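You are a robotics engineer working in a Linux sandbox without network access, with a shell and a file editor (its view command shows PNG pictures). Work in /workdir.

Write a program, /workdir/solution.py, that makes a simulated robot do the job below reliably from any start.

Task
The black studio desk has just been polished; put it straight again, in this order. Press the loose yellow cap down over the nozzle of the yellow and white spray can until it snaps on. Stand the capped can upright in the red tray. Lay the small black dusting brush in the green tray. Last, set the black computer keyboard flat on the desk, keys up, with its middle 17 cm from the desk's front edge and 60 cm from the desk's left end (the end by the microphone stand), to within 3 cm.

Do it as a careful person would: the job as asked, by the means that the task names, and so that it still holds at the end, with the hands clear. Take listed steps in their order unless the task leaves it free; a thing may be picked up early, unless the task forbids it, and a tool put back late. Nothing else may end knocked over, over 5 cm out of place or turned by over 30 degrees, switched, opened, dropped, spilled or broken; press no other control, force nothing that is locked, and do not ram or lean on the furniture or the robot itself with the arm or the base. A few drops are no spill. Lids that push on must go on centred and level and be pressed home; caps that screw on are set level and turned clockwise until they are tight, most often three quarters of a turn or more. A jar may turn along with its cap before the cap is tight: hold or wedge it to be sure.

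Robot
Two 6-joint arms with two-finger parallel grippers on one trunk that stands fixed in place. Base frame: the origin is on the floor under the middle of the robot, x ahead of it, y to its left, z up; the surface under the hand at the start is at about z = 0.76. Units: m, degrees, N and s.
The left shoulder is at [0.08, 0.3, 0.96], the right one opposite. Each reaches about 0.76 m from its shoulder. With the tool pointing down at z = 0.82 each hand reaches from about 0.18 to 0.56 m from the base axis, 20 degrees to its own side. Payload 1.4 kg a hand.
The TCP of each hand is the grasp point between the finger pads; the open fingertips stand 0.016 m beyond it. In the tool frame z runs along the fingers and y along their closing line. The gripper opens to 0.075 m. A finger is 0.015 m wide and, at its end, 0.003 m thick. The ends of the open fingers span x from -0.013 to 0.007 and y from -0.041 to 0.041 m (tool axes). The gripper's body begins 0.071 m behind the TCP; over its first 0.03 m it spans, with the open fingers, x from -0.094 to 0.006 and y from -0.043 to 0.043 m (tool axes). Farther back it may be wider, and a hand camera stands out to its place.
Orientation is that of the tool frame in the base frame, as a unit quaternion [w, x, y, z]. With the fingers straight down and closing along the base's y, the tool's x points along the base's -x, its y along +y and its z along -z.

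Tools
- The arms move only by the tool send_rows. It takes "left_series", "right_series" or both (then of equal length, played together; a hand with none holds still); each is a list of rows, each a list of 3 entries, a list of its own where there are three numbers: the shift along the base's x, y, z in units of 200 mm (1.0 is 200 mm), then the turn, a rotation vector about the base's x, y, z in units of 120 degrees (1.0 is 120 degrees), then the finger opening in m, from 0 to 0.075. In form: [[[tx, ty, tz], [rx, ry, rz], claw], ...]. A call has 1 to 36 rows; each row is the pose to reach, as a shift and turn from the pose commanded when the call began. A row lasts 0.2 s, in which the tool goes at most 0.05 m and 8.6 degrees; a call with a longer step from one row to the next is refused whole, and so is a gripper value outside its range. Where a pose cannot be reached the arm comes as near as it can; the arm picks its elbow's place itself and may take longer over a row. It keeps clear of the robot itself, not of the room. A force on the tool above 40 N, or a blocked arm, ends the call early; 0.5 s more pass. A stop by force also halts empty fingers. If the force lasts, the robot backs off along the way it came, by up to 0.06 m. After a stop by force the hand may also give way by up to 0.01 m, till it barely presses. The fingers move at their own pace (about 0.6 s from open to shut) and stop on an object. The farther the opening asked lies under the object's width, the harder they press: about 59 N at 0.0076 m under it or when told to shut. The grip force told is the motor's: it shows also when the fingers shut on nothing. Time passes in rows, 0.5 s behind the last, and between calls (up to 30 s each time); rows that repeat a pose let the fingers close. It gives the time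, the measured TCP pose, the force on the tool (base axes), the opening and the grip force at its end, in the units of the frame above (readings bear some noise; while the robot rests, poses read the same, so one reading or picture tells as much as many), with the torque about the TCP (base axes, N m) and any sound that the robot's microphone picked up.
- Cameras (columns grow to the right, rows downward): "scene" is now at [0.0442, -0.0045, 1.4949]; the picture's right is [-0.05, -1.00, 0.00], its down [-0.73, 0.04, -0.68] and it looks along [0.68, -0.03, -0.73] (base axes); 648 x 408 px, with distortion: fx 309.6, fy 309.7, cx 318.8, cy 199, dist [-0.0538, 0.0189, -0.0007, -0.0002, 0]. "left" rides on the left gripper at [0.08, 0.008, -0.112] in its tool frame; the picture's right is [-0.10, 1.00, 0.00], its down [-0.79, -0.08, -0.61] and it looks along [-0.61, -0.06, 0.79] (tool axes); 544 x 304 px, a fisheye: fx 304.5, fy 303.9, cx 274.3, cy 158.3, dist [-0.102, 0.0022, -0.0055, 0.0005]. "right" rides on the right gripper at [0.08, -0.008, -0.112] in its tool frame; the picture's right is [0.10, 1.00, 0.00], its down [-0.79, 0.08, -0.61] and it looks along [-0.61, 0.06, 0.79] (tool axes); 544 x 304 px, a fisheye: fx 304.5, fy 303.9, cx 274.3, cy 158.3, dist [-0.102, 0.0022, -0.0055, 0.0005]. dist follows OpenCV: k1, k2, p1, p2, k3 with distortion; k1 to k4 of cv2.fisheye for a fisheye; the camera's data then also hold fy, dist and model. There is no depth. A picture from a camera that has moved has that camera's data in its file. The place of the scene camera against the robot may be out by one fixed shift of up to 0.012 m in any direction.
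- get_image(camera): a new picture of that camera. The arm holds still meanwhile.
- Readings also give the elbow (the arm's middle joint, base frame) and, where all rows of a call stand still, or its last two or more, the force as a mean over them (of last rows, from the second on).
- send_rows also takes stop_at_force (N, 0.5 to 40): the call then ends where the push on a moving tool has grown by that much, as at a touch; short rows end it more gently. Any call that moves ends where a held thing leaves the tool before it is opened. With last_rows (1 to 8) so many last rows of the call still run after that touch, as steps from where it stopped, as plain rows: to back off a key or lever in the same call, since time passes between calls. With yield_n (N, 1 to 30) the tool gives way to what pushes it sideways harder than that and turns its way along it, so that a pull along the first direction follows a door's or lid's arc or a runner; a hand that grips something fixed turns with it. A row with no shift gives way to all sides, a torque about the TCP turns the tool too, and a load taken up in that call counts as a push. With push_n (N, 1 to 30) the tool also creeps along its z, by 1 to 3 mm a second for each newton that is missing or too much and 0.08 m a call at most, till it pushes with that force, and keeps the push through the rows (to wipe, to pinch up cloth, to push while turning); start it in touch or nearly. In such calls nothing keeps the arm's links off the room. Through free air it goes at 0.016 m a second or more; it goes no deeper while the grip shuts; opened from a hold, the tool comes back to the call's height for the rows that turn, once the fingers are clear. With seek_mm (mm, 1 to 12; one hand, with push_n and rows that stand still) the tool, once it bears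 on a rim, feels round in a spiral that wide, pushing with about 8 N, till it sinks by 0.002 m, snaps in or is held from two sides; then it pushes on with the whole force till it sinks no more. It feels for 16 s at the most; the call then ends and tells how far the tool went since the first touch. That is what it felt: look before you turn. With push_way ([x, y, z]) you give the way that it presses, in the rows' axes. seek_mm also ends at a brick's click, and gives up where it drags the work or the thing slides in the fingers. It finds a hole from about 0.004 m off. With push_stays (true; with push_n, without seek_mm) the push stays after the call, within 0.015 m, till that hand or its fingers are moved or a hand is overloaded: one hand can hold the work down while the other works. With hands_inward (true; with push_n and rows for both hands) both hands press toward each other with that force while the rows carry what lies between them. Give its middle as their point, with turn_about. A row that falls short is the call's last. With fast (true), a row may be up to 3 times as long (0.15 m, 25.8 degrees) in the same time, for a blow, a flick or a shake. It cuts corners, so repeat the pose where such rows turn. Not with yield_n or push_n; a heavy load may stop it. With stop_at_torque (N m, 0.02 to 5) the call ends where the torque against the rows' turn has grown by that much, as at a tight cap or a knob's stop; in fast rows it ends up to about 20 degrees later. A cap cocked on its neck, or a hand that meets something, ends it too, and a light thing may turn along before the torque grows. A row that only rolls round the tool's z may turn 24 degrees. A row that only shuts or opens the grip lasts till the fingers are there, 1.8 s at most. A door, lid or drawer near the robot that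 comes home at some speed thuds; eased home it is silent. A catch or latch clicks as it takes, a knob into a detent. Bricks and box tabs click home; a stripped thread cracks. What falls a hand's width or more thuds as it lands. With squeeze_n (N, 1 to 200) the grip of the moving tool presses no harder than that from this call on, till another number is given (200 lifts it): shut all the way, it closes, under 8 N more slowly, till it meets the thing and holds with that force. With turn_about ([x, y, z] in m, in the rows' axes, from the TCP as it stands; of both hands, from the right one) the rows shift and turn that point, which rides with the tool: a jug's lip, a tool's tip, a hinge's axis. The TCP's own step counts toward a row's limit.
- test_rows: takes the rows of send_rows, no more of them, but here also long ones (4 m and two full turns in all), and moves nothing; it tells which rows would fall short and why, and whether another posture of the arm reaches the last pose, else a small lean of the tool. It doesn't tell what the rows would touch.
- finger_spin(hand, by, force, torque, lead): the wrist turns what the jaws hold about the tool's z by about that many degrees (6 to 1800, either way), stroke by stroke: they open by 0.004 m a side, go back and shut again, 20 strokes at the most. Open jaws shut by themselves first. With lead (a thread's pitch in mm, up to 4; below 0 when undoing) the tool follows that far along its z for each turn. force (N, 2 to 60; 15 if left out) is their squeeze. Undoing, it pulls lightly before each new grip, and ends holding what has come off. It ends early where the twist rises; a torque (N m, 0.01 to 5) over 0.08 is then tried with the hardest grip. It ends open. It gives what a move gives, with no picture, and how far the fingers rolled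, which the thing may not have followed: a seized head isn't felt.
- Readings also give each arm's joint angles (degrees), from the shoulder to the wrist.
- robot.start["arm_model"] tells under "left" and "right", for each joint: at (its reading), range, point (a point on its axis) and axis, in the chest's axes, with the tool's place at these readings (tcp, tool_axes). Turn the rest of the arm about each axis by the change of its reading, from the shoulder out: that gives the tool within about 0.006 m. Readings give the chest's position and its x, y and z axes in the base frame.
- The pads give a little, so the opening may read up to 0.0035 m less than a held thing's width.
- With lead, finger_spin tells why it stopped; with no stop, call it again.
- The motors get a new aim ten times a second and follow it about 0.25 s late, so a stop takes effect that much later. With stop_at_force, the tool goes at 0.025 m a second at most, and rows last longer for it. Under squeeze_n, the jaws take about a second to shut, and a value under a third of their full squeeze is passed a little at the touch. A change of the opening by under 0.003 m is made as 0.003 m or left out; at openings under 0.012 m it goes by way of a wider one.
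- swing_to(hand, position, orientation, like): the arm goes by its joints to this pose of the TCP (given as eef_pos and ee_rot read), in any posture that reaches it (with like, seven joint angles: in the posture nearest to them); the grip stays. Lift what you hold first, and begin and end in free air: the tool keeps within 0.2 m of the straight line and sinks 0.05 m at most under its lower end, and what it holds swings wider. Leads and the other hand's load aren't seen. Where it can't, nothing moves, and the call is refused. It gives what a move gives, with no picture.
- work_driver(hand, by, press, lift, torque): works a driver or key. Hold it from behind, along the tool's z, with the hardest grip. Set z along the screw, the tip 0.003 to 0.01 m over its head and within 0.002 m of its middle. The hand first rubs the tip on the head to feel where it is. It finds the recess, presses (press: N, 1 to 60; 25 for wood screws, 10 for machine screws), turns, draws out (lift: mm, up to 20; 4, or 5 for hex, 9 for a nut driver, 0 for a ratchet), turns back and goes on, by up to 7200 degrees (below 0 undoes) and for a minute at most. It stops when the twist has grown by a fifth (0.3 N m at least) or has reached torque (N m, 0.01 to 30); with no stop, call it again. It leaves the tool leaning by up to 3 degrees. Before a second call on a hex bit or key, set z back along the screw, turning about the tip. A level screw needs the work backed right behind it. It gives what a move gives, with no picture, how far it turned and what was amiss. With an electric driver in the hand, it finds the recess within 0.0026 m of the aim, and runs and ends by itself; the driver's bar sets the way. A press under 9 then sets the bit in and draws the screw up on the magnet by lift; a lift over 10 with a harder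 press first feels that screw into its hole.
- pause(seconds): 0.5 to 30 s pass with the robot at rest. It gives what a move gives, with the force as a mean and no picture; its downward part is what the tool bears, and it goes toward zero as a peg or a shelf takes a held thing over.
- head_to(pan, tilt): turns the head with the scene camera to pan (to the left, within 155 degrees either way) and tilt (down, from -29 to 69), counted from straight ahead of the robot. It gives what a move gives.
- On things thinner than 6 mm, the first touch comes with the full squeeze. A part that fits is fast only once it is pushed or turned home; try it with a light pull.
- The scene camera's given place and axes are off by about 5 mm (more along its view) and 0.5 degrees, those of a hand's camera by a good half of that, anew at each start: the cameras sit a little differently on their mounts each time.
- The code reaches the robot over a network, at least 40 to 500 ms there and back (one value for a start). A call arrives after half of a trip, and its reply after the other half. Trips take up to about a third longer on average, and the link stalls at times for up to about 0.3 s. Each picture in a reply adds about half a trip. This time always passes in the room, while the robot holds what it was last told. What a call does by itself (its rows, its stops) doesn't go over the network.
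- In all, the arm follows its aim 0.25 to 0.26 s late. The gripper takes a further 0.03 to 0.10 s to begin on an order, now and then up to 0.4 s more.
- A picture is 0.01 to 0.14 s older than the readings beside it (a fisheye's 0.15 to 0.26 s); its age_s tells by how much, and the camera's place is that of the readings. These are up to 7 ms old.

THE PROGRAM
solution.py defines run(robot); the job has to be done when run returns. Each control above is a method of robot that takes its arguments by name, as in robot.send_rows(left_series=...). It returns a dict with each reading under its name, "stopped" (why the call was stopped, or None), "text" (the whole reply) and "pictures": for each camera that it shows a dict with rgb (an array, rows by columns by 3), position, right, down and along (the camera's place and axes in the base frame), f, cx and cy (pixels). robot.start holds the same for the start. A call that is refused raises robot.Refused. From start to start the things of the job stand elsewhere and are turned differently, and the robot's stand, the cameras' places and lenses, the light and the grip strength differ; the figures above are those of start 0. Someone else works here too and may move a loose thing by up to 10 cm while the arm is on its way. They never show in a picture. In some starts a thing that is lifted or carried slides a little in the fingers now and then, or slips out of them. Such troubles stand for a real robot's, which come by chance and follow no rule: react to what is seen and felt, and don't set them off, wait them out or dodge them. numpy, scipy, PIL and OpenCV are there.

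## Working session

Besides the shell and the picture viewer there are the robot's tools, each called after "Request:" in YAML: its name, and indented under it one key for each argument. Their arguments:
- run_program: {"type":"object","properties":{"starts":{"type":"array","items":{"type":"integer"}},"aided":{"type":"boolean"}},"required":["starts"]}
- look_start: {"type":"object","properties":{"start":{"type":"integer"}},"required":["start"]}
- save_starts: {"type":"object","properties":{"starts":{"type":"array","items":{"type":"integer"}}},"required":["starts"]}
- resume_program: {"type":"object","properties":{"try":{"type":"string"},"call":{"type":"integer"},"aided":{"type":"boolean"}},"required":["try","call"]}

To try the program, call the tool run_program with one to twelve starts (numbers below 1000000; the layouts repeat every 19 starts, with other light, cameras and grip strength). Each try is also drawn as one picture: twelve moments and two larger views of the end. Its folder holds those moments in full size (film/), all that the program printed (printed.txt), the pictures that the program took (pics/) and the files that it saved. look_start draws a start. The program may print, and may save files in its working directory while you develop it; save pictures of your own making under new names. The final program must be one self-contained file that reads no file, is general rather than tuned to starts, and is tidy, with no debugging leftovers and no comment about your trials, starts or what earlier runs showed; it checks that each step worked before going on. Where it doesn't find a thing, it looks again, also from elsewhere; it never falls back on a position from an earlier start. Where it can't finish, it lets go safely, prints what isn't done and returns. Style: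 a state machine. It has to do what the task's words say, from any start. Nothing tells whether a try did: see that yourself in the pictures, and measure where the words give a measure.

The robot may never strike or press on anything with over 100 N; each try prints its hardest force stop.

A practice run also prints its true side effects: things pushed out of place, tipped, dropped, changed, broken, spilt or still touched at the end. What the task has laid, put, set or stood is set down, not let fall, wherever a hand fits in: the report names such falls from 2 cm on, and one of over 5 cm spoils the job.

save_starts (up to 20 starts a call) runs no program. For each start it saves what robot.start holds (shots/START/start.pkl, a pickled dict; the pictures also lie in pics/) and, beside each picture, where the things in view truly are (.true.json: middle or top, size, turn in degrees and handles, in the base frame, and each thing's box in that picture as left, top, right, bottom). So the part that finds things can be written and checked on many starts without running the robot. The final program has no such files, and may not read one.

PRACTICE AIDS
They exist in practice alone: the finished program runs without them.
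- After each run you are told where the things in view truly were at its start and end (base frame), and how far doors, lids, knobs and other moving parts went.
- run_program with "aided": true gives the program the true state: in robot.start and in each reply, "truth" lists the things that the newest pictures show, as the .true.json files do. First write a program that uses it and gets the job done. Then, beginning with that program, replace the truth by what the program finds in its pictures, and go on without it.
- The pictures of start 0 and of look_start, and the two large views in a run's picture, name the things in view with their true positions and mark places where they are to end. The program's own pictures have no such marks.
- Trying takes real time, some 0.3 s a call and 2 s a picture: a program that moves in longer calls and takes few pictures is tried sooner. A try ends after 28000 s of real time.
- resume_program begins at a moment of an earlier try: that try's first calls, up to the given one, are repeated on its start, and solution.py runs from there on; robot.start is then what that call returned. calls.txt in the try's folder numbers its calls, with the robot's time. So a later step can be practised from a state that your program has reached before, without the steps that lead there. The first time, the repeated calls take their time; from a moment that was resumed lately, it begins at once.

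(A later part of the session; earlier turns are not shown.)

Request:
run_program:
  starts: [55,73,63,67,57,58,60,61,62,64,65,66]

```text
start 55: the program ran to its end; ended at 440 s after 277 calls; force stops 0; side effects: none; picture: runs/033_start55/film.png
truly, at the start (base frame, m): furniture polish can middle [0.529, 0.002, 0.857], turned -163.0 degrees; reject tray top [0.58, -0.18, 0.763], turned -90.0 degrees; dusting brush middle [0.487, -0.17, 0.777], turned -86.0 degrees; tested tray top [0.53, -0.3, 0.763], turned 0.0 degrees; computer keyboard middle [0.471, 0.355, 0.768], turned -91.0 degrees; studio desk middle [0.76, -0.572, 0.384], turned -90.0 degrees; right control key middle [0.423, 0.297, 0.784], slid to -0.0 (shut 0.0, open 0.004); menu key middle [0.423, 0.321, 0.784], slid to -0.0 (shut 0.0, open 0.004); left key middle [0.422, 0.272, 0.784], slid to -0.0 (shut 0.0, open 0.004); right shift key middle [0.442, 0.311, 0.784], slid to -0.0 (shut 0.0, open 0.004); down key middle [0.422, 0.253, 0.784], slid to -0.0 (shut 0.0, open 0.004); function key middle [0.423, 0.344, 0.784], slid to -0.0 (shut 0.0, open 0.004); up key middle [0.441, 0.253, 0.784], slid to -0.0 (shut 0.0, open 0.004); enter key middle [0.46, 0.306, 0.784], slid to -0.0 (shut 0.0, open 0.004); slash key middle [0.442, 0.346, 0.784], slid to -0.0 (shut 0.0, open 0.004); right key middle [0.422, 0.234, 0.784], slid to -0.0 (shut 0.0, open 0.004)
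truly, at the end (base frame, m): furniture polish can middle [0.582, -0.176, 0.86], turned -163.0 degrees; reject tray top [0.58, -0.18, 0.763], turned -90.0 degrees; dusting brush middle [0.535, -0.298, 0.78], turned -180.0 degrees; tested tray top [0.53, -0.3, 0.763], turned 0.0 degrees; computer keyboard middle [0.515, 0.259, 0.768], turned -93.0 degrees; studio desk middle [0.76, -0.572, 0.384], turned -90.0 degrees; microfiber cloth middle [0.468, -0.502, 0.763], its own corners [[0.358, -0.409, 0.763], [0.374, -0.606, 0.763], [0.571, -0.591, 0.766], [0.556, -0.395, 0.763]], 100% lying open; metronome weight middle [0.61, -0.575, 0.902], slid to 0.04 (shut 0.0, open 0.075); metronome rod middle [0.61, -0.575, 0.877], turned to 0.0 degrees (shut 0.0, open 22.0); tested tray middle [0.53, -0.3, 0.772], turned 0.0 degrees; lid middle [0.582, -0.176, 0.953], turned -95.0 degrees; metronome middle [0.649, -0.575, 0.86], turned -90.0 degrees; wireless mouse middle [0.67, -0.35, 0.779], turned -90.0 degrees; reject tray middle [0.58, -0.18, 0.772], turned -90.0 degrees
truly, parts that move: right control key slides from 0 (shut) to 4 (open) mm: -0 at the start, -0 to -0 on the way, -0 at the end; menu key slides from 0 (shut) to 4 (open) mm: -0 at the start, -0 to -0 on the way, -0 at the end; left key slides from 0 (shut) to 4 (open) mm: -0 at the start, -0 to -0 on the way, -0 at the end; right shift key slides from 0 (shut) to 4 (open) mm: -0 at the start, -0 to -0 on the way, -0 at the end; down key slides from 0 (shut) to 4 (open) mm: -0 at the start, -0 to -0 on the way, -0 at the end; function key slides from 0 (shut) to 4 (open) mm: -0 at the start, -0 to -0 on the way, -0 at the end; up key slides from 0 (shut) to 4 (open) mm: -0 at the start, -0 to -0 on the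 way, -0 at the end; enter key slides from 0 (shut) to 4 (open) mm: -0 at the start, -0 to -0 on the way, -0 at the end
take_brush: the brush is not where it should be
take_brush: the right arm was hindered: stopped in row 5 (right hand): the held thing left the tool; the commanded pose is now the measured one
The desk is put straight.

start 73: the program ran to its end; ended at 341 s after 267 calls; force stops 0; side effects: none; picture: runs/033_start73/film.png
truly, at the start (base frame, m): furniture polish can middle [0.456, 0.004, 0.857], turned 148.0 degrees; reject tray top [0.48, -0.13, 0.763], turned -90.0 degrees; dusting brush middle [0.368, -0.14, 0.777], turned -173.0 degrees; tested tray top [0.43, -0.25, 0.763], turned 0.0 degrees; computer keyboard middle [0.352, 0.474, 0.768], turned -91.0 degrees; studio desk middle [0.66, -0.522, 0.384], turned -90.0 degrees; keypad slash key middle [0.377, 0.31, 0.784], slid to -0.0 (shut 0.0, open 0.004); keypad star key middle [0.377, 0.291, 0.784], slid to -0.0 (shut 0.0, open 0.004); num key middle [0.377, 0.329, 0.784], slid to -0.0 (shut 0.0, open 0.004); keypad minus key middle [0.376, 0.273, 0.784], slid to -0.0 (shut 0.0, open 0.004); keypad eight key middle [0.358, 0.31, 0.784], slid to -0.0 (shut 0.0, open 0.004); keypad nine key middle [0.358, 0.292, 0.784], slid to -0.0 (shut 0.0, open 0.004); keypad seven key middle [0.359, 0.329, 0.784], slid to -0.0 (shut 0.0, open 0.004); pause key middle [0.402, 0.352, 0.784], slid to -0.0 (shut 0.0, open 0.004); page up key middle [0.378, 0.352, 0.784], slid to -0.0 (shut 0.0, open 0.004); keypad plus key middle [0.348, 0.273, 0.784], slid to -0.0 (shut 0.0, open 0.004)
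truly, at the end (base frame, m): furniture polish can middle [0.483, -0.129, 0.86], turned 149.0 degrees; reject tray top [0.48, -0.13, 0.763], turned -90.0 degrees; dusting brush middle [0.433, -0.25, 0.78], turned 180.0 degrees; tested tray top [0.43, -0.25, 0.763], turned 0.0 degrees; computer keyboard middle [0.418, 0.313, 0.768], turned -95.0 degrees; studio desk middle [0.66, -0.522, 0.384], turned -90.0 degrees; metronome weight middle [0.51, -0.525, 0.902], slid to 0.04 (shut 0.0, open 0.075); metronome rod middle [0.51, -0.525, 0.877], turned to 0.0 degrees (shut 0.0, open 22.0); microfiber cloth middle [0.368, -0.452, 0.763], its own corners [[0.258, -0.359, 0.763], [0.274, -0.556, 0.763], [0.471, -0.541, 0.766], [0.456, -0.345, 0.763]], 100% lying open; metronome middle [0.549, -0.525, 0.86], turned -90.0 degrees; tested tray middle [0.43, -0.25, 0.772], turned 0.0 degrees; metronome winding key middle [0.56, -0.596, 0.79], turned to 0.0 degrees (shut 0.0, open 360.0); lid middle [0.483, -0.129, 0.953], turned -98.0 degrees; wireless mouse middle [0.57, -0.3, 0.779], turned -90.0 degrees; control key middle [0.386, 0.514, 0.784], slid to -0.0 (shut 0.0, open 0.004); system key middle [0.384, 0.491, 0.784], slid to -0.0 (shut 0.0, open 0.004)
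truly, parts that move: keypad slash key slides from 0 (shut) to 4 (open) mm: -0 at the start, -0 to -0 on the way, -0 at the end; keypad star key slides from 0 (shut) to 4 (open) mm: -0 at the start, -0 to -0 on the way, -0 at the end; num key slides from 0 (shut) to 4 (open) mm: -0 at the start, -0 to -0 on the way, -0 at the end; keypad minus key slides from 0 (shut) to 4 (open) mm: -0 at the start, -0 to -0 on the way, -0 at the end; keypad eight key slides from 0 (shut) to 4 (open) mm: -0 at the start, -0 to -0 on the way, -0 at the end; keypad nine key slides from 0 (shut) to 4 (open) mm: -0 at the start, -0 to -0 on the way, -0 at the end; keypad seven key slides from 0 (shut) to 4 (open) mm: -0 at the start, -0 to -0 on the way, -0 at the end; pause key slides from 0 (shut) to 4 (open) mm: -0 at the start, -0 to -0 on the way, -0 at the end
take_brush: the brush is not where it should be
take_brush: the brush is not where it should be
The desk is put straight.

start 63: the program ran to its end; ended at 399 s after 279 calls; force stops 0; side effects: none; picture: runs/033_start63/film.png
truly, at the start (base frame, m): furniture polish can middle [0.503, -0.048, 0.857], turned -139.0 degrees; reject tray top [0.48, -0.18, 0.763], turned -90.0 degrees; dusting brush middle [0.316, -0.153, 0.777], turned 160.0 degrees; tested tray top [0.43, -0.3, 0.763], turned 0.0 degrees; computer keyboard middle [0.319, 0.378, 0.768], turned -91.0 degrees; studio desk middle [0.66, -0.572, 0.384], turned -90.0 degrees; print key middle [0.37, 0.293, 0.784], slid to -0.0 (shut 0.0, open 0.004); f twelve key middle [0.37, 0.317, 0.784], slid to -0.0 (shut 0.0, open 0.004); scroll key middle [0.37, 0.274, 0.784], slid to -0.0 (shut 0.0, open 0.004); f eleven key middle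 [0.37, 0.335, 0.784], slid to -0.0 (shut 0.0, open 0.004); pause key middle [0.369, 0.256, 0.784], slid to -0.0 (shut 0.0, open 0.004); insert key middle [0.345, 0.293, 0.784], slid to -0.0 (shut 0.0, open 0.004); home key middle [0.345, 0.275, 0.784], slid to -0.0 (shut 0.0, open 0.004); backspace key middle [0.346, 0.326, 0.784], slid to -0.0 (shut 0.0, open 0.004); f ten key middle [0.371, 0.354, 0.784], slid to -0.0 (shut 0.0, open 0.004); page up key middle [0.345, 0.256, 0.784], slid to -0.0 (shut 0.0, open 0.004)
truly, at the end (base frame, m): furniture polish can middle [0.481, -0.181, 0.86], turned -137.0 degrees; reject tray top [0.48, -0.18, 0.763], turned -90.0 degrees; dusting brush middle [0.432, -0.3, 0.78], turned -179.0 degrees; tested tray top [0.43, -0.3, 0.763], turned 0.0 degrees; computer keyboard middle [0.42, 0.259, 0.768], turned -89.0 degrees; studio desk middle [0.66, -0.572, 0.384], turned -90.0 degrees; microfiber cloth middle [0.368, -0.502, 0.763], its own corners [[0.258, -0.409, 0.763], [0.274, -0.606, 0.763], [0.471, -0.591, 0.766], [0.456, -0.395, 0.763]], 100% lying open; metronome weight middle [0.51, -0.575, 0.902], slid to 0.04 (shut 0.0, open 0.075); metronome rod middle [0.51, -0.575, 0.877], turned to 0.0 degrees (shut 0.0, open 22.0); tested tray middle [0.43, -0.3, 0.772], turned 0.0 degrees; metronome middle [0.549, -0.575, 0.86], turned -90.0 degrees; lid middle [0.481, -0.181, 0.953], turned -99.0 degrees; wireless mouse middle [0.57, -0.35, 0.779], turned -90.0 degrees; metronome winding key middle [0.56, -0.646, 0.79], turned to 0.0 degrees (shut 0.0, open 360.0); reject tray middle [0.48, -0.18, 0.772], turned -90.0 degrees; control key middle [0.37, 0.457, 0.784], slid to -0.0 (shut 0.0, open 0.004)
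truly, parts that move: print key slides from 0 (shut) to 4 (open) mm: -0 at the start, -0 to -0 on the way, -0 at the end; f twelve key slides from 0 (shut) to 4 (open) mm: -0 at the start, -0 to -0 on the way, -0 at the end; scroll key slides from 0 (shut) to 4 (open) mm: -0 at the start, -0 to -0 on the way, -0 at the end; f eleven key slides from 0 (shut) to 4 (open) mm: -0 at the start, -0 to -0 on the way, -0 at the end; pause key slides from 0 (shut) to 4 (open) mm: -0 at the start, -0 to -0 on the way, -0 at the end; insert key slides from 0 (shut) to 4 (open) mm: -0 at the start, -0 to -0 on the way, -0 at the end; home key slides from 0 (shut) to 4 (open) mm: -0 at the start, -0 to -0 on the way, -0 at the end; backspace key slides from 0 (shut) to 4 (open) mm: -0 at the start, -0 to -0 on the way, -0 at the end
shift_keyboard: the left arm was hindered: stopped in row 2 (left hand): the arm was blocked (hand on something outside); the commanded pose is now the measured one
The desk is put straight.

start 67: the program ran to its end; ended at 308 s after 239 calls; force stops 0; side effects: none; picture: runs/033_start67/film.png
truly, at the start (base frame, m): furniture polish can middle [0.433, -0.151, 0.857], turned -131.0 degrees; reject tray top [0.53, -0.18, 0.763], turned -90.0 degrees; dusting brush middle [0.352, -0.282, 0.777], turned -157.0 degrees; tested tray top [0.48, -0.3, 0.763], turned 0.0 degrees; computer keyboard middle [0.355, 0.22, 0.768], turned -91.0 degrees; studio desk middle [0.71, -0.572, 0.384], turned -90.0 degrees; f five key middle [0.408, 0.299, 0.784], slid to -0.0 (shut 0.0, open 0.004); six key middle [0.384, 0.308, 0.784], slid to -0.0 (shut 0.0, open 0.004); seven key middle [0.383, 0.29, 0.784], slid to -0.0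 (shut 0.0, open 0.004); f six key middle [0.408, 0.28, 0.784], slid to -0.0 (shut 0.0, open 0.004); f four key middle [0.408, 0.327, 0.784], slid to -0.0 (shut 0.0, open 0.004); five key middle [0.384, 0.327, 0.784], slid to -0.0 (shut 0.0, open 0.004); y key middle [0.365, 0.299, 0.784], slid to -0.0 (shut 0.0, open 0.004); eight key middle [0.383, 0.271, 0.784], slid to -0.0 (shut 0.0, open 0.004); t key middle [0.365, 0.318, 0.784], slid to -0.0 (shut 0.0, open 0.004); u key middle [0.364, 0.281, 0.784], slid to -0.0 (shut 0.0, open 0.004)
truly, at the end (base frame, m): furniture polish can middle [0.532, -0.179, 0.86], turned -124.0 degrees; reject tray top [0.53, -0.18, 0.763], turned -90.0 degrees; dusting brush middle [0.481, -0.302, 0.78], turned 179.0 degrees; tested tray top [0.48, -0.3, 0.763], turned 0.0 degrees; computer keyboard middle [0.469, 0.248, 0.768], turned -91.0 degrees; studio desk middle [0.71, -0.572, 0.384], turned -90.0 degrees; microfiber cloth middle [0.418, -0.502, 0.763], its own corners [[0.308, -0.409, 0.763], [0.324, -0.606, 0.763], [0.521, -0.591, 0.766], [0.506, -0.395, 0.763]], 100% lying open; metronome weight middle [0.56, -0.575, 0.902], slid to 0.04 (shut 0.0, open 0.075); metronome rod middle [0.56, -0.575, 0.877], turned to 0.0 degrees (shut 0.0, open 22.0); tested tray middle [0.48, -0.3, 0.772], turned 0.0 degrees; lid middle [0.532, -0.179, 0.953], turned -127.0 degrees; metronome middle [0.599, -0.575, 0.86], turned -90.0 degrees; wireless mouse middle [0.62, -0.35, 0.779], turned -90.0 degrees; metronome winding key middle [0.61, -0.646, 0.79], turned to 0.0 degrees (shut 0.0, open 360.0); reject tray middle [0.53, -0.18, 0.772], turned -90.0 degrees; control key middle [0.423, 0.447, 0.784], slid to -0.0 (shut 0.0, open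 0.004)
truly, parts that move: f five key slides from 0 (shut) to 4 (open) mm: -0 at the start, -0 to -0 on the way, -0 at the end; six key slides from 0 (shut) to 4 (open) mm: -0 at the start, -0 to -0 on the way, -0 at the end; seven key slides from 0 (shut) to 4 (open) mm: -0 at the start, -0 to -0 on the way, -0 at the end; f six key slides from 0 (shut) to 4 (open) mm: -0 at the start, -0 to -0 on the way, -0 at the end; f four key slides from 0 (shut) to 4 (open) mm: -0 at the start, -0 to -0 on the way, -0 at the end; five key slides from 0 (shut) to 4 (open) mm: -0 at the start, -0 to -0 on the way, -0 at the end; y key slides from 0 (shut) to 4 (open) mm: -0 at the start, -0 to -0 on the way, -0 at the end; eight key slides from 0 (shut) to 4 (open) mm: -0 at the start, -0 to -0 on the way, -0 at the end
The desk is put straight.

start 57: the program ran to its end; ended at 407 s after 283 calls; force stops 0; side effects: none; picture: runs/033_start57/film.png
truly, at the start (base frame, m): furniture polish can middle [0.547, -0.022, 0.857], turned 81.0 degrees; reject tray top [0.53, -0.13, 0.763], turned -90.0 degrees; dusting brush middle [0.413, -0.145, 0.777], turned -149.0 degrees; tested tray top [0.48, -0.25, 0.763], turned 0.0 degrees; computer keyboard middle [0.418, 0.46, 0.768], turned -91.0 degrees; studio desk middle [0.71, -0.522, 0.384], turned -90.0 degrees; keypad five key middle [0.406, 0.297, 0.784], slid to -0.0 (shut 0.0, open 0.004); keypad two key middle [0.387, 0.297, 0.784], slid to -0.0 (shut 0.0, open 0.004); keypad four key middle [0.406, 0.315, 0.784], slid to -0.0 (shut 0.0, open 0.004); keypad one key middle [0.387, 0.315, 0.784], slid to -0.0 (shut 0.0, open 0.004); keypad six key middle [0.405, 0.278, 0.784], slid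 to -0.0 (shut 0.0, open 0.004); keypad three key middle [0.387, 0.278, 0.784], slid to -0.0 (shut 0.0, open 0.004); keypad eight key middle [0.424, 0.296, 0.784], slid to -0.0 (shut 0.0, open 0.004); keypad zero key middle [0.368, 0.306, 0.784], slid to -0.0 (shut 0.0, open 0.004); keypad seven key middle [0.425, 0.315, 0.784], slid to -0.0 (shut 0.0, open 0.004); keypad nine key middle [0.424, 0.278, 0.784], slid to -0.0 (shut 0.0, open 0.004)
truly, at the end (base frame, m): furniture polish can middle [0.532, -0.13, 0.86], turned 82.0 degrees; reject tray top [0.53, -0.13, 0.763], turned -90.0 degrees; dusting brush middle [0.487, -0.249, 0.78], turned -179.0 degrees; tested tray top [0.48, -0.25, 0.763], turned 0.0 degrees; computer keyboard middle [0.472, 0.314, 0.768], turned -89.0 degrees; studio desk middle [0.71, -0.522, 0.384], turned -90.0 degrees; microfiber cloth middle [0.418, -0.452, 0.763], its own corners [[0.308, -0.359, 0.763], [0.324, -0.556, 0.763], [0.521, -0.541, 0.766], [0.506, -0.345, 0.763]], 100% lying open; metronome weight middle [0.56, -0.525, 0.902], slid to 0.04 (shut 0.0, open 0.075); metronome rod middle [0.56, -0.525, 0.877], turned to 0.0 degrees (shut 0.0, open 22.0); metronome middle [0.599, -0.525, 0.86], turned -90.0 degrees; tested tray middle [0.48, -0.25, 0.772], turned 0.0 degrees; lid middle [0.532, -0.13, 0.953], turned -92.0 degrees; metronome winding key middle [0.61, -0.596, 0.79], turned to 0.0 degrees (shut 0.0, open 360.0); wireless mouse middle [0.62, -0.3, 0.779], turned -90.0 degrees; control key middle [0.422, 0.512, 0.784], slid to -0.0 (shut 0.0, open 0.004); system key middle [0.422, 0.489, 0.784], slid to -0.0 (shut 0.0, open 0.004)
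truly, parts that move: keypad five key slides from 0 (shut) to 4 (open) mm: -0 at the start, -0 to -0 on the way, -0 at the end; keypad two key slides from 0 (shut) to 4 (open) mm: -0 at the start, -0 to -0 on the way, -0 at the end; keypad four key slides from 0 (shut) to 4 (open) mm: -0 at the start, -0 to -0 on the way, -0 at the end; keypad one key slides from 0 (shut) to 4 (open) mm: -0 at the start, -0 to -0 on the way, -0 at the end; keypad six key slides from 0 (shut) to 4 (open) mm: -0 at the start, -0 to -0 on the way, -0 at the end; keypad three key slides from 0 (shut) to 4 (open) mm: -0 at the start, -0 to -0 on the way, -0 at the end; keypad eight key slides from 0 (shut) to 4 (open) mm: -0 at the start, -0 to -0 on the way, -0 at the end; keypad zero key slides from 0 (shut) to 4 (open) mm: -0 at the start, -0 to -0 on the way, -0 at the end
take_brush: the brush is not where it should be
shift_keyboard: the left arm cannot reach
The desk is put straight.

start 58: the program ran to its end; ended at 275 s after 229 calls; force stops 0; side effects: none; picture: runs/033_start58/film.png
truly, at the start (base frame, m): furniture polish can middle [0.481, -0.136, 0.857], turned 95.0 degrees; reject tray top [0.53, -0.23, 0.763], turned -90.0 degrees; dusting brush middle [0.336, -0.289, 0.777], turned -139.0 degrees; tested tray top [0.48, -0.35, 0.763], turned 0.0 degrees; computer keyboard middle [0.429, 0.331, 0.768], turned -91.0 degrees; studio desk middle [0.71, -0.622, 0.384], turned -90.0 degrees; right shift key middle [0.4, 0.287, 0.784], slid to -0.0 (shut 0.0, open 0.004); menu key middle [0.381, 0.297, 0.784], slid to -0.0 (shut 0.0, open 0.004); slash key middle [0.4, 0.322, 0.784], slid to -0.0 (shut 0.0, open 0.004); quote key middle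 [0.419, 0.312, 0.784], slid to -0.0 (shut 0.0, open 0.004); function key middle [0.381, 0.32, 0.784], slid to -0.0 (shut 0.0, open 0.004); enter key middle [0.418, 0.282, 0.784], slid to -0.0 (shut 0.0, open 0.004); right control key middle [0.381, 0.273, 0.784], slid to -0.0 (shut 0.0, open 0.004); semicolon key middle [0.419, 0.331, 0.784], slid to -0.0 (shut 0.0, open 0.004); close bracket key middle [0.437, 0.298, 0.784], slid to -0.0 (shut 0.0, open 0.004); period key middle [0.4, 0.341, 0.784], slid to -0.0 (shut 0.0, open 0.004)
truly, at the end (base frame, m): furniture polish can middle [0.534, -0.232, 0.86], turned 96.0 degrees; reject tray top [0.53, -0.23, 0.763], turned -90.0 degrees; dusting brush middle [0.478, -0.35, 0.78], turned -180.0 degrees; tested tray top [0.48, -0.35, 0.763], turned 0.0 degrees; computer keyboard middle [0.463, 0.205, 0.768], turned -92.0 degrees; studio desk middle [0.71, -0.622, 0.384], turned -90.0 degrees; microfiber cloth middle [0.418, -0.552, 0.763], its own corners [[0.308, -0.459, 0.763], [0.324, -0.656, 0.763], [0.521, -0.641, 0.766], [0.506, -0.445, 0.763]], 100% lying open; tested tray middle [0.48, -0.35, 0.772], turned 0.0 degrees; metronome weight middle [0.56, -0.625, 0.902], slid to 0.04 (shut 0.0, open 0.075); lid middle [0.534, -0.232, 0.953], turned -97.0 degrees; metronome rod middle [0.56, -0.625, 0.877], turned to 0.0 degrees (shut 0.0, open 22.0); metronome middle [0.599, -0.625, 0.86], turned -90.0 degrees; wireless mouse middle [0.62, -0.4, 0.779], turned -90.0 degrees; reject tray middle [0.53, -0.23, 0.772], turned -90.0 degrees; charging plug middle [0.599, -0.253, 0.763], turned -100.0 degrees; control key middle [0.425, 0.406, 0.784], slid to -0.0 (shut 0.0, open 0.004)
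truly, parts that move: right shift key slides from 0 (shut) to 4 (open) mm: -0 at the start, -0 to -0 on the way, -0 at the end; menu key slides from 0 (shut) to 4 (open) mm: -0 at the start, -0 to -0 on the way, -0 at the end; slash key slides from 0 (shut) to 4 (open) mm: -0 at the start, -0 to -0 on the way, -0 at the end; quote key slides from 0 (shut) to 4 (open) mm: -0 at the start, -0 to -0 on the way, -0 at the end; function key slides from 0 (shut) to 4 (open) mm: -0 at the start, -0 to -0 on the way, -0 at the end; enter key slides from 0 (shut) to 4 (open) mm: -0 at the start, -0 to -0 on the way, -0 at the end; right control key slides from 0 (shut) to 4 (open) mm: -0 at the start, -0 to -0 on the way, -0 at the end; semicolon key slides from 0 (shut) to 4 (open) mm: -0 at the start, -0 to -0 on the way, -0 at the end
The desk is put straight.

start 60: the program ran to its end; ended at 313 s after 235 calls; force stops 0; side effects: none; picture: runs/033_start60/film.png
truly, at the start (base frame, m): furniture polish can middle [0.544, -0.053, 0.857], turned 57.0 degrees; reject tray top [0.58, -0.18, 0.763], turned -90.0 degrees; dusting brush middle [0.394, -0.326, 0.777], turned -93.0 degrees; tested tray top [0.53, -0.3, 0.763], turned 0.0 degrees; computer keyboard middle [0.483, 0.425, 0.768], turned -91.0 degrees; studio desk middle [0.76, -0.572, 0.384], turned -90.0 degrees; right key middle [0.434, 0.304, 0.784], slid to -0.0 (shut 0.0, open 0.004); down key middle [0.434, 0.323, 0.784], slid to -0.0 (shut 0.0, open 0.004); keypad zero key middle [0.433, 0.271, 0.784], slid to -0.0 (shut 0.0, open 0.004); left key middle [0.434, 0.342, 0.784], slid to -0.0 (shut 0.0, open 0.004); keypad one key middle [0.452, 0.28, 0.784], slid to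 -0.0 (shut 0.0, open 0.004); up key middle [0.453, 0.323, 0.784], slid to -0.0 (shut 0.0, open 0.004); keypad two key middle [0.452, 0.262, 0.784], slid to -0.0 (shut 0.0, open 0.004); keypad period key middle [0.433, 0.243, 0.784], slid to -0.0 (shut 0.0, open 0.004); right control key middle [0.435, 0.367, 0.784], slid to -0.0 (shut 0.0, open 0.004); keypad four key middle [0.471, 0.28, 0.784], slid to -0.0 (shut 0.0, open 0.004)
truly, at the end (base frame, m): furniture polish can middle [0.586, -0.18, 0.86], turned 59.0 degrees; reject tray top [0.58, -0.18, 0.763], turned -90.0 degrees; dusting brush middle [0.53, -0.301, 0.78], turned 0.0 degrees; tested tray top [0.53, -0.3, 0.763], turned 0.0 degrees; computer keyboard middle [0.513, 0.267, 0.768], turned -92.0 degrees; studio desk middle [0.76, -0.572, 0.384], turned -90.0 degrees; microfiber cloth middle [0.468, -0.502, 0.763], its own corners [[0.358, -0.409, 0.763], [0.374, -0.606, 0.763], [0.571, -0.591, 0.766], [0.556, -0.395, 0.763]], 100% lying open; metronome weight middle [0.61, -0.575, 0.902], slid to 0.04 (shut 0.0, open 0.075); metronome rod middle [0.61, -0.575, 0.877], turned to 0.0 degrees (shut 0.0, open 22.0); tested tray middle [0.53, -0.3, 0.772], turned 0.0 degrees; lid middle [0.586, -0.18, 0.953], turned -96.0 degrees; metronome middle [0.649, -0.575, 0.86], turned -90.0 degrees; wireless mouse middle [0.67, -0.35, 0.779], turned -90.0 degrees; reject tray middle [0.58, -0.18, 0.772], turned -90.0 degrees; metronome winding key middle [0.66, -0.646, 0.79], turned to 0.0 degrees (shut 0.0, open 360.0)
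truly, parts that move: right key slides from 0 (shut) to 4 (open) mm: -0 at the start, -0 to -0 on the way, -0 at the end; down key slides from 0 (shut) to 4 (open) mm: -0 at the start, -0 to -0 on the way, -0 at the end; keypad zero key slides from 0 (shut) to 4 (open) mm: -0 at the start, -0 to -0 on the way, -0 at the end; left key slides from 0 (shut) to 4 (open) mm: -0 at the start, -0 to -0 on the way, -0 at the end; keypad one key slides from 0 (shut) to 4 (open) mm: -0 at the start, -0 to -0 on the way, -0 at the end; up key slides from 0 (shut) to 4 (open) mm: -0 at the start, -0 to -0 on the way, -0 at the end; keypad two key slides from 0 (shut) to 4 (open) mm: -0 at the start, -0 to -0 on the way, -0 at the end; keypad period key slides from 0 (shut) to 4 (open) mm: -0 at the start, -0 to -0 on the way, -0 at the end
The desk is put straight.

start 61: the program ran to its end; ended at 328 s after 265 calls; force stops 0; side effects: none; picture: runs/033_start61/film.png
truly, at the start (base frame, m): furniture polish can middle [0.474, -0.115, 0.857], turned 51.0 degrees; reject tray top [0.48, -0.23, 0.763], turned -90.0 degrees; dusting brush middle [0.295, -0.258, 0.777], turned 131.0 degrees; tested tray top [0.43, -0.35, 0.763], turned 0.0 degrees; computer keyboard middle [0.393, 0.314, 0.768], turned -91.0 degrees; studio desk middle [0.66, -0.622, 0.384], turned -90.0 degrees; open bracket key middle [0.401, 0.3, 0.784], slid to -0.0 (shut 0.0, open 0.004); quote key middle [0.383, 0.295, 0.784], slid to -0.0 (shut 0.0, open 0.004); close bracket key middle [0.401, 0.281, 0.784], slid to -0.0 (shut 0.0, open 0.004); p key middle [0.402, 0.319, 0.784], slid to -0.0 (shut 0.0, open 0.004); semicolon key middle [0.383, 0.314, 0.784], slid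 to -0.0 (shut 0.0, open 0.004); equals key middle [0.42, 0.29, 0.784], slid to -0.0 (shut 0.0, open 0.004); minus key middle [0.42, 0.309, 0.784], slid to -0.0 (shut 0.0, open 0.004); slash key middle [0.364, 0.305, 0.784], slid to -0.0 (shut 0.0, open 0.004); enter key middle [0.382, 0.265, 0.784], slid to -0.0 (shut 0.0, open 0.004); l key middle [0.383, 0.333, 0.784], slid to -0.0 (shut 0.0, open 0.004)
truly, at the end (base frame, m): furniture polish can middle [0.48, -0.23, 0.86], turned 51.0 degrees; reject tray top [0.48, -0.23, 0.763], turned -90.0 degrees; dusting brush middle [0.429, -0.353, 0.78], turned 179.0 degrees; tested tray top [0.43, -0.35, 0.763], turned 0.0 degrees; computer keyboard middle [0.417, 0.206, 0.768], turned -89.0 degrees; studio desk middle [0.66, -0.622, 0.384], turned -90.0 degrees; microfiber cloth middle [0.368, -0.552, 0.763], its own corners [[0.258, -0.459, 0.763], [0.274, -0.656, 0.763], [0.471, -0.641, 0.766], [0.456, -0.445, 0.763]], 100% lying open; metronome weight middle [0.51, -0.625, 0.902], slid to 0.04 (shut 0.0, open 0.075); tested tray middle [0.43, -0.35, 0.772], turned 0.0 degrees; lid middle [0.48, -0.23, 0.953], turned -100.0 degrees; metronome rod middle [0.51, -0.625, 0.877], turned to 0.0 degrees (shut 0.0, open 22.0); metronome middle [0.549, -0.625, 0.86], turned -90.0 degrees; wireless mouse middle [0.57, -0.4, 0.779], turned -90.0 degrees; reject tray middle [0.48, -0.23, 0.772], turned -90.0 degrees; charging plug middle [0.549, -0.253, 0.763], turned -100.0 degrees; control key middle [0.366, 0.403, 0.784], slid to -0.0 (shut 0.0, open 0.004)
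truly, parts that move: open bracket key slides from 0 (shut) to 4 (open) mm: -0 at the start, -0 to -0 on the way, -0 at the end; quote key slides from 0 (shut) to 4 (open) mm: -0 at the start, -0 to -0 on the way, -0 at the end; close bracket key slides from 0 (shut) to 4 (open) mm: -0 at the start, -0 to -0 on the way, -0 at the end; p key slides from 0 (shut) to 4 (open) mm: -0 at the start, -0 to -0 on the way, -0 at the end; semicolon key slides from 0 (shut) to 4 (open) mm: -0 at the start, -0 to -0 on the way, -0 at the end; equals key slides from 0 (shut) to 4 (open) mm: -0 at the start, -0 to -0 on the way, -0 at the end; minus key slides from 0 (shut) to 4 (open) mm: -0 at the start, -0 to -0 on the way, -0 at the end; slash key slides from 0 (shut) to 4 (open) mm: -0 at the start, -0 to -0 on the way, -0 at the end
take_brush: the brush is not where it should be
take_brush: the brush is not where it should be
The desk is put straight.

start 62: the program ran to its end; ended at 298 s after 242 calls; force stops 0; side effects: none; picture: runs/033_start62/film.png
truly, at the start (base frame, m): furniture polish can middle [0.489, -0.066, 0.857], turned 153.0 degrees; reject tray top [0.48, -0.18, 0.763], turned -90.0 degrees; dusting brush middle [0.334, -0.142, 0.777], turned -29.0 degrees; tested tray top [0.43, -0.3, 0.763], turned 0.0 degrees; computer keyboard middle [0.406, 0.415, 0.768], turned -91.0 degrees; studio desk middle [0.66, -0.572, 0.384], turned -90.0 degrees; page down key middle [0.413, 0.293, 0.784], slid to -0.0 (shut 0.0, open 0.004); end key middle [0.413, 0.312, 0.784], slid to -0.0 (shut 0.0, open 0.004); keypad four key middle [0.394, 0.27, 0.784], slid to -0.0 (shut 0.0, open 0.004); up key middle [0.376, 0.313, 0.784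], slid to -0.0 (shut 0.0, open 0.004); keypad seven key middle [0.413, 0.27, 0.784], slid to -0.0 (shut 0.0, open 0.004); page up key middle [0.432, 0.293, 0.784], slid to -0.0 (shut 0.0, open 0.004); keypad one key middle [0.375, 0.27, 0.784], slid to -0.0 (shut 0.0, open 0.004); home key middle [0.432, 0.312, 0.784], slid to -0.0 (shut 0.0, open 0.004); delete key middle [0.413, 0.331, 0.784], slid to -0.0 (shut 0.0, open 0.004); num key middle [0.431, 0.27, 0.784], slid to -0.0 (shut 0.0, open 0.004)
truly, at the end (base frame, m): furniture polish can middle [0.482, -0.182, 0.86], turned 155.0 degrees; reject tray top [0.48, -0.18, 0.763], turned -90.0 degrees; dusting brush middle [0.429, -0.297, 0.78], turned 3.0 degrees; tested tray top [0.43, -0.3, 0.763], turned 0.0 degrees; computer keyboard middle [0.407, 0.261, 0.768], turned -87.0 degrees; studio desk middle [0.66, -0.572, 0.384], turned -90.0 degrees; microfiber cloth middle [0.368, -0.502, 0.763], its own corners [[0.258, -0.409, 0.763], [0.274, -0.606, 0.763], [0.471, -0.591, 0.766], [0.456, -0.395, 0.763]], 100% lying open; metronome weight middle [0.51, -0.575, 0.902], slid to 0.04 (shut 0.0, open 0.075); metronome rod middle [0.51, -0.575, 0.877], turned to 0.0 degrees (shut 0.0, open 22.0); tested tray middle [0.43, -0.3, 0.772], turned 0.0 degrees; lid middle [0.482, -0.182, 0.953], turned -99.0 degrees; metronome middle [0.549, -0.575, 0.86], turned -90.0 degrees; wireless mouse middle [0.57, -0.35, 0.779], turned -90.0 degrees; control key middle [0.35, 0.457, 0.784], slid to -0.0 (shut 0.0, open 0.004); system key middle [0.352, 0.434, 0.784], slid to -0.0 (shut 0.0, open 0.004); alt key middle [0.353, 0.411, 0.784], slid to -0.0 (shut 0.0, open 0.004)
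truly, parts that move: page down key slides from 0 (shut) to 4 (open) mm: -0 at the start, -0 to -0 on the way, -0 at the end; end key slides from 0 (shut) to 4 (open) mm: -0 at the start, -0 to -0 on the way, -0 at the end; keypad four key slides from 0 (shut) to 4 (open) mm: -0 at the start, -0 to -0 on the way, -0 at the end; up key slides from 0 (shut) to 4 (open) mm: -0 at the start, -0 to -0 on the way, -0 at the end; keypad seven key slides from 0 (shut) to 4 (open) mm: -0 at the start, -0 to -0 on the way, -0 at the end; page up key slides from 0 (shut) to 4 (open) mm: -0 at the start, -0 to -0 on the way, -0 at the end; keypad one key slides from 0 (shut) to 4 (open) mm: -0 at the start, -0 to -0 on the way, -0 at the end; home key slides from 0 (shut) to 4 (open) mm: -0 at the start, -0 to -0 on the way, -0 at the end
take_brush: the brush is not where it should be
shift_keyboard: the left hand is held up
The desk is put straight.

start 64: the program ran to its end; ended at 449 s after 337 calls; force stops 0; side effects: none; picture: runs/033_start64/film.png
truly, at the start (base frame, m): furniture polish can middle [0.551, -0.072, 0.857], turned 21.0 degrees; reject tray top [0.58, -0.23, 0.763], turned -90.0 degrees; dusting brush middle [0.423, -0.168, 0.777], turned -172.0 degrees; tested tray top [0.53, -0.35, 0.763], turned 0.0 degrees; computer keyboard middle [0.534, 0.359, 0.768], turned -91.0 degrees; studio desk middle [0.76, -0.622, 0.384], turned -90.0 degrees; right control key middle [0.486, 0.301, 0.784], slid to -0.0 (shut 0.0, open 0.004); left key middle [0.485, 0.276, 0.784], slid to -0.0 (shut 0.0, open 0.004); menu key middle [0.486, 0.325, 0.784], slid to -0.0 (shut 0.0, open 0.004); down key middle [0.485, 0.257, 0.784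], slid to -0.0 (shut 0.0, open 0.004); function key middle [0.486, 0.348, 0.784], slid to -0.0 (shut 0.0, open 0.004); right key middle [0.485, 0.238, 0.784], slid to -0.0 (shut 0.0, open 0.004); right shift key middle [0.505, 0.315, 0.784], slid to -0.0 (shut 0.0, open 0.004); right alt key middle [0.487, 0.371, 0.784], slid to -0.0 (shut 0.0, open 0.004); up key middle [0.504, 0.257, 0.784], slid to -0.0 (shut 0.0, open 0.004); slash key middle [0.505, 0.35, 0.784], slid to -0.0 (shut 0.0, open 0.004)
truly, at the end (base frame, m): furniture polish can middle [0.583, -0.232, 0.86], turned 19.0 degrees; reject tray top [0.58, -0.23, 0.763], turned -90.0 degrees; dusting brush middle [0.559, -0.353, 0.78], turned 178.0 degrees; tested tray top [0.554, -0.353, 0.763], turned 1.0 degrees; computer keyboard middle [0.53, 0.208, 0.768], turned -90.0 degrees; studio desk middle [0.76, -0.622, 0.384], turned -90.0 degrees; microfiber cloth middle [0.468, -0.552, 0.763], its own corners [[0.358, -0.459, 0.763], [0.374, -0.656, 0.763], [0.571, -0.641, 0.766], [0.556, -0.445, 0.763]], 100% lying open; tested tray middle [0.554, -0.353, 0.772], turned 1.0 degrees; metronome weight middle [0.61, -0.625, 0.902], slid to 0.04 (shut 0.0, open 0.075); lid middle [0.583, -0.232, 0.953], turned -28.0 degrees; metronome rod middle [0.61, -0.625, 0.877], turned to 0.0 degrees (shut 0.0, open 22.0); metronome middle [0.649, -0.625, 0.86], turned -90.0 degrees; reject tray middle [0.58, -0.23, 0.772], turned -90.0 degrees; wireless mouse middle [0.67, -0.4, 0.779], turned -90.0 degrees
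truly, parts that move: right control key slides from 0 (shut) to 4 (open) mm: -0 at the start, -0 to -0 on the way, -0 at the end; left key slides from 0 (shut) to 4 (open) mm: -0 at the start, -0 to -0 on the way, -0 at the end; menu key slides from 0 (shut) to 4 (open) mm: -0 at the start, -0 to -0 on the way, -0 at the end; down key slides from 0 (shut) to 4 (open) mm: -0 at the start, -0 to -0 on the way, -0 at the end; function key slides from 0 (shut) to 4 (open) mm: -0 at the start, -0 to -0 on the way, -0 at the end; right key slides from 0 (shut) to 4 (open) mm: -0 at the start, -0 to -0 on the way, -0 at the end; right shift key slides from 0 (shut) to 4 (open) mm: -0 at the start, -0 to -0 on the way, -0 at the end; right alt key slides from 0 (shut) to 4 (open) mm: -0 at the start, -0 to -0 on the way, -0 at the end
lay_brush: the right hand is held up
lay_brush: the brush does not go down into the green tray
lay_brush: the brush does not go down into the green tray
The desk is put straight.

start 65: the program ran to its end; ended at 309 s after 257 calls; force stops 0; side effects: none; picture: runs/033_start65/film.png
truly, at the start (base frame, m): furniture polish can middle [0.467, -0.065, 0.857], turned 86.0 degrees; reject tray top [0.48, -0.18, 0.763], turned -90.0 degrees; dusting brush middle [0.309, -0.257, 0.777], turned -137.0 degrees; tested tray top [0.43, -0.3, 0.763], turned 0.0 degrees; computer keyboard middle [0.394, 0.339, 0.768], turned -91.0 degrees; studio desk middle [0.66, -0.572, 0.384], turned -90.0 degrees; close bracket key middle [0.402, 0.306, 0.784], slid to -0.0 (shut 0.0, open 0.004); enter key middle [0.383, 0.29, 0.784], slid to -0.0 (shut 0.0, open 0.004); backslash key middle [0.402, 0.283, 0.784], slid to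 -0.0 (shut 0.0, open 0.004); quote key middle [0.384, 0.32, 0.784], slid to -0.0 (shut 0.0, open 0.004); backspace key middle [0.421, 0.287, 0.784], slid to -0.0 (shut 0.0, open 0.004); open bracket key middle [0.402, 0.325, 0.784], slid to -0.0 (shut 0.0, open 0.004); equals key middle [0.421, 0.315, 0.784], slid to -0.0 (shut 0.0, open 0.004); right shift key middle [0.365, 0.295, 0.784], slid to -0.0 (shut 0.0, open 0.004); semicolon key middle [0.384, 0.339, 0.784], slid to -0.0 (shut 0.0, open 0.004); minus key middle [0.421, 0.334, 0.784], slid to -0.0 (shut 0.0, open 0.004)
truly, at the end (base frame, m): furniture polish can middle [0.479, -0.18, 0.86], turned 87.0 degrees; reject tray top [0.48, -0.18, 0.763], turned -90.0 degrees; dusting brush middle [0.431, -0.301, 0.78], turned -180.0 degrees; tested tray top [0.43, -0.3, 0.763], turned 0.0 degrees; computer keyboard middle [0.419, 0.256, 0.768], turned -90.0 degrees; studio desk middle [0.66, -0.572, 0.384], turned -90.0 degrees; microfiber cloth middle [0.368, -0.502, 0.763], its own corners [[0.258, -0.409, 0.763], [0.274, -0.606, 0.763], [0.471, -0.591, 0.766], [0.456, -0.395, 0.763]], 100% lying open; metronome weight middle [0.51, -0.575, 0.902], slid to 0.04 (shut 0.0, open 0.075); metronome rod middle [0.51, -0.575, 0.877], turned to 0.0 degrees (shut 0.0, open 22.0); tested tray middle [0.43, -0.3, 0.772], turned 0.0 degrees; lid middle [0.479, -0.18, 0.953], turned -99.0 degrees; metronome middle [0.549, -0.575, 0.86], turned -90.0 degrees; wireless mouse middle [0.57, -0.35, 0.779], turned -90.0 degrees; metronome winding key middle [0.56, -0.646, 0.79], turned to 0.0 degrees (shut 0.0, open 360.0); control key middle [0.37, 0.454, 0.784], slid to -0.0 (shut 0.0, open 0.004); reject tray middle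 [0.48, -0.18, 0.772], turned -90.0 degrees
truly, parts that move: close bracket key slides from 0 (shut) to 4 (open) mm: -0 at the start, -0 to -0 on the way, -0 at the end; enter key slides from 0 (shut) to 4 (open) mm: -0 at the start, -0 to -0 on the way, -0 at the end; backslash key slides from 0 (shut) to 4 (open) mm: -0 at the start, -0 to -0 on the way, -0 at the end; quote key slides from 0 (shut) to 4 (open) mm: -0 at the start, -0 to -0 on the way, -0 at the end; backspace key slides from 0 (shut) to 4 (open) mm: -0 at the start, -0 to -0 on the way, -0 at the end; open bracket key slides from 0 (shut) to 4 (open) mm: -0 at the start, -0 to -0 on the way, -0 at the end; equals key slides from 0 (shut) to 4 (open) mm: -0 at the start, -0 to -0 on the way, -0 at the end; right shift key slides from 0 (shut) to 4 (open) mm: -0 at the start, -0 to -0 on the way, -0 at the end
The desk is put straight.

start 66: the program ran to its end; ended at 361 s after 301 calls; force stops 0; side effects: none; picture: runs/033_start66/film.png
truly, at the start (base frame, m): furniture polish can middle [0.554, -0.055, 0.857], turned 60.0 degrees; reject tray top [0.53, -0.18, 0.763], turned -90.0 degrees; dusting brush middle [0.404, -0.182, 0.777], turned -52.0 degrees; tested tray top [0.48, -0.3, 0.763], turned 0.0 degrees; computer keyboard middle [0.367, 0.354, 0.768], turned -91.0 degrees; studio desk middle [0.71, -0.572, 0.384], turned -90.0 degrees; backspace key middle [0.394, 0.302, 0.784], slid to -0.0 (shut 0.0, open 0.004); backslash key middle [0.375, 0.298, 0.784], slid to -0.0 (shut 0.0, open 0.004); f twelve key middle [0.418, 0.293, 0.784], slid to -0.0 (shut 0.0, open 0.004); f eleven key middle [0.418, 0.311, 0.784], slid to -0.0 (shut 0.0,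 open 0.004); equals key middle [0.394, 0.33, 0.784], slid to -0.0 (shut 0.0, open 0.004); close bracket key middle [0.375, 0.321, 0.784], slid to -0.0 (shut 0.0, open 0.004); insert key middle [0.393, 0.269, 0.784], slid to -0.0 (shut 0.0, open 0.004); f ten key middle [0.419, 0.33, 0.784], slid to -0.0 (shut 0.0, open 0.004); print key middle [0.418, 0.269, 0.784], slid to -0.0 (shut 0.0, open 0.004); delete key middle [0.374, 0.27, 0.784], slid to -0.0 (shut 0.0, open 0.004)
truly, at the end (base frame, m): furniture polish can middle [0.529, -0.181, 0.86], turned 63.0 degrees; reject tray top [0.53, -0.18, 0.763], turned -90.0 degrees; dusting brush middle [0.479, -0.304, 0.78], turned -4.0 degrees; tested tray top [0.48, -0.3, 0.763], turned 0.0 degrees; computer keyboard middle [0.465, 0.253, 0.768], turned -89.0 degrees; studio desk middle [0.71, -0.572, 0.384], turned -90.0 degrees; microfiber cloth middle [0.418, -0.502, 0.763], its own corners [[0.308, -0.409, 0.763], [0.324, -0.606, 0.763], [0.521, -0.591, 0.766], [0.506, -0.395, 0.763]], 100% lying open; metronome weight middle [0.56, -0.575, 0.902], slid to 0.04 (shut 0.0, open 0.075); metronome rod middle [0.56, -0.575, 0.877], turned to 0.0 degrees (shut 0.0, open 22.0); tested tray middle [0.48, -0.3, 0.772], turned 0.0 degrees; lid middle [0.529, -0.181, 0.953], turned -96.0 degrees; metronome middle [0.599, -0.575, 0.86], turned -90.0 degrees; wireless mouse middle [0.62, -0.35, 0.779], turned -90.0 degrees; metronome winding key middle [0.61, -0.646, 0.79], turned to 0.0 degrees (shut 0.0, open 360.0); reject tray middle [0.53, -0.18, 0.772], turned -90.0 degrees; control key middle [0.412, 0.45, 0.784], slid to -0.0 (shut 0.0, open 0.004)
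truly, parts that move: backspace key slides from 0 (shut) to 4 (open) mm: -0 at the start, -0 to -0 on the way, -0 at the end; backslash key slides from 0 (shut) to 4 (open) mm: -0 at the start, -0 to -0 on the way, -0 at the end; f twelve key slides from 0 (shut) to 4 (open) mm: -0 at the start, -0 to -0 on the way, -0 at the end; f eleven key slides from 0 (shut) to 4 (open) mm: -0 at the start, -0 to -0 on the way, -0 at the end; equals key slides from 0 (shut) to 4 (open) mm: -0 at the start, -0 to -0 on the way, -0 at the end; close bracket key slides from 0 (shut) to 4 (open) mm: -0 at the start, -0 to -0 on the way, -0 at the end; insert key slides from 0 (shut) to 4 (open) mm: -0 at the start, -0 to -0 on the way, -0 at the end; f ten key slides from 0 (shut) to 4 (open) mm: -0 at the start, -0 to -0 on the way, -0 at the end
take_brush: the brush is not where it should be
take_brush: the brush is not where it should be
shift_keyboard: the left arm was hindered: stopped in row 3 (left hand): the arm was blocked (hand on something outside); the commanded pose is now the measured one
The desk is put straight.
```

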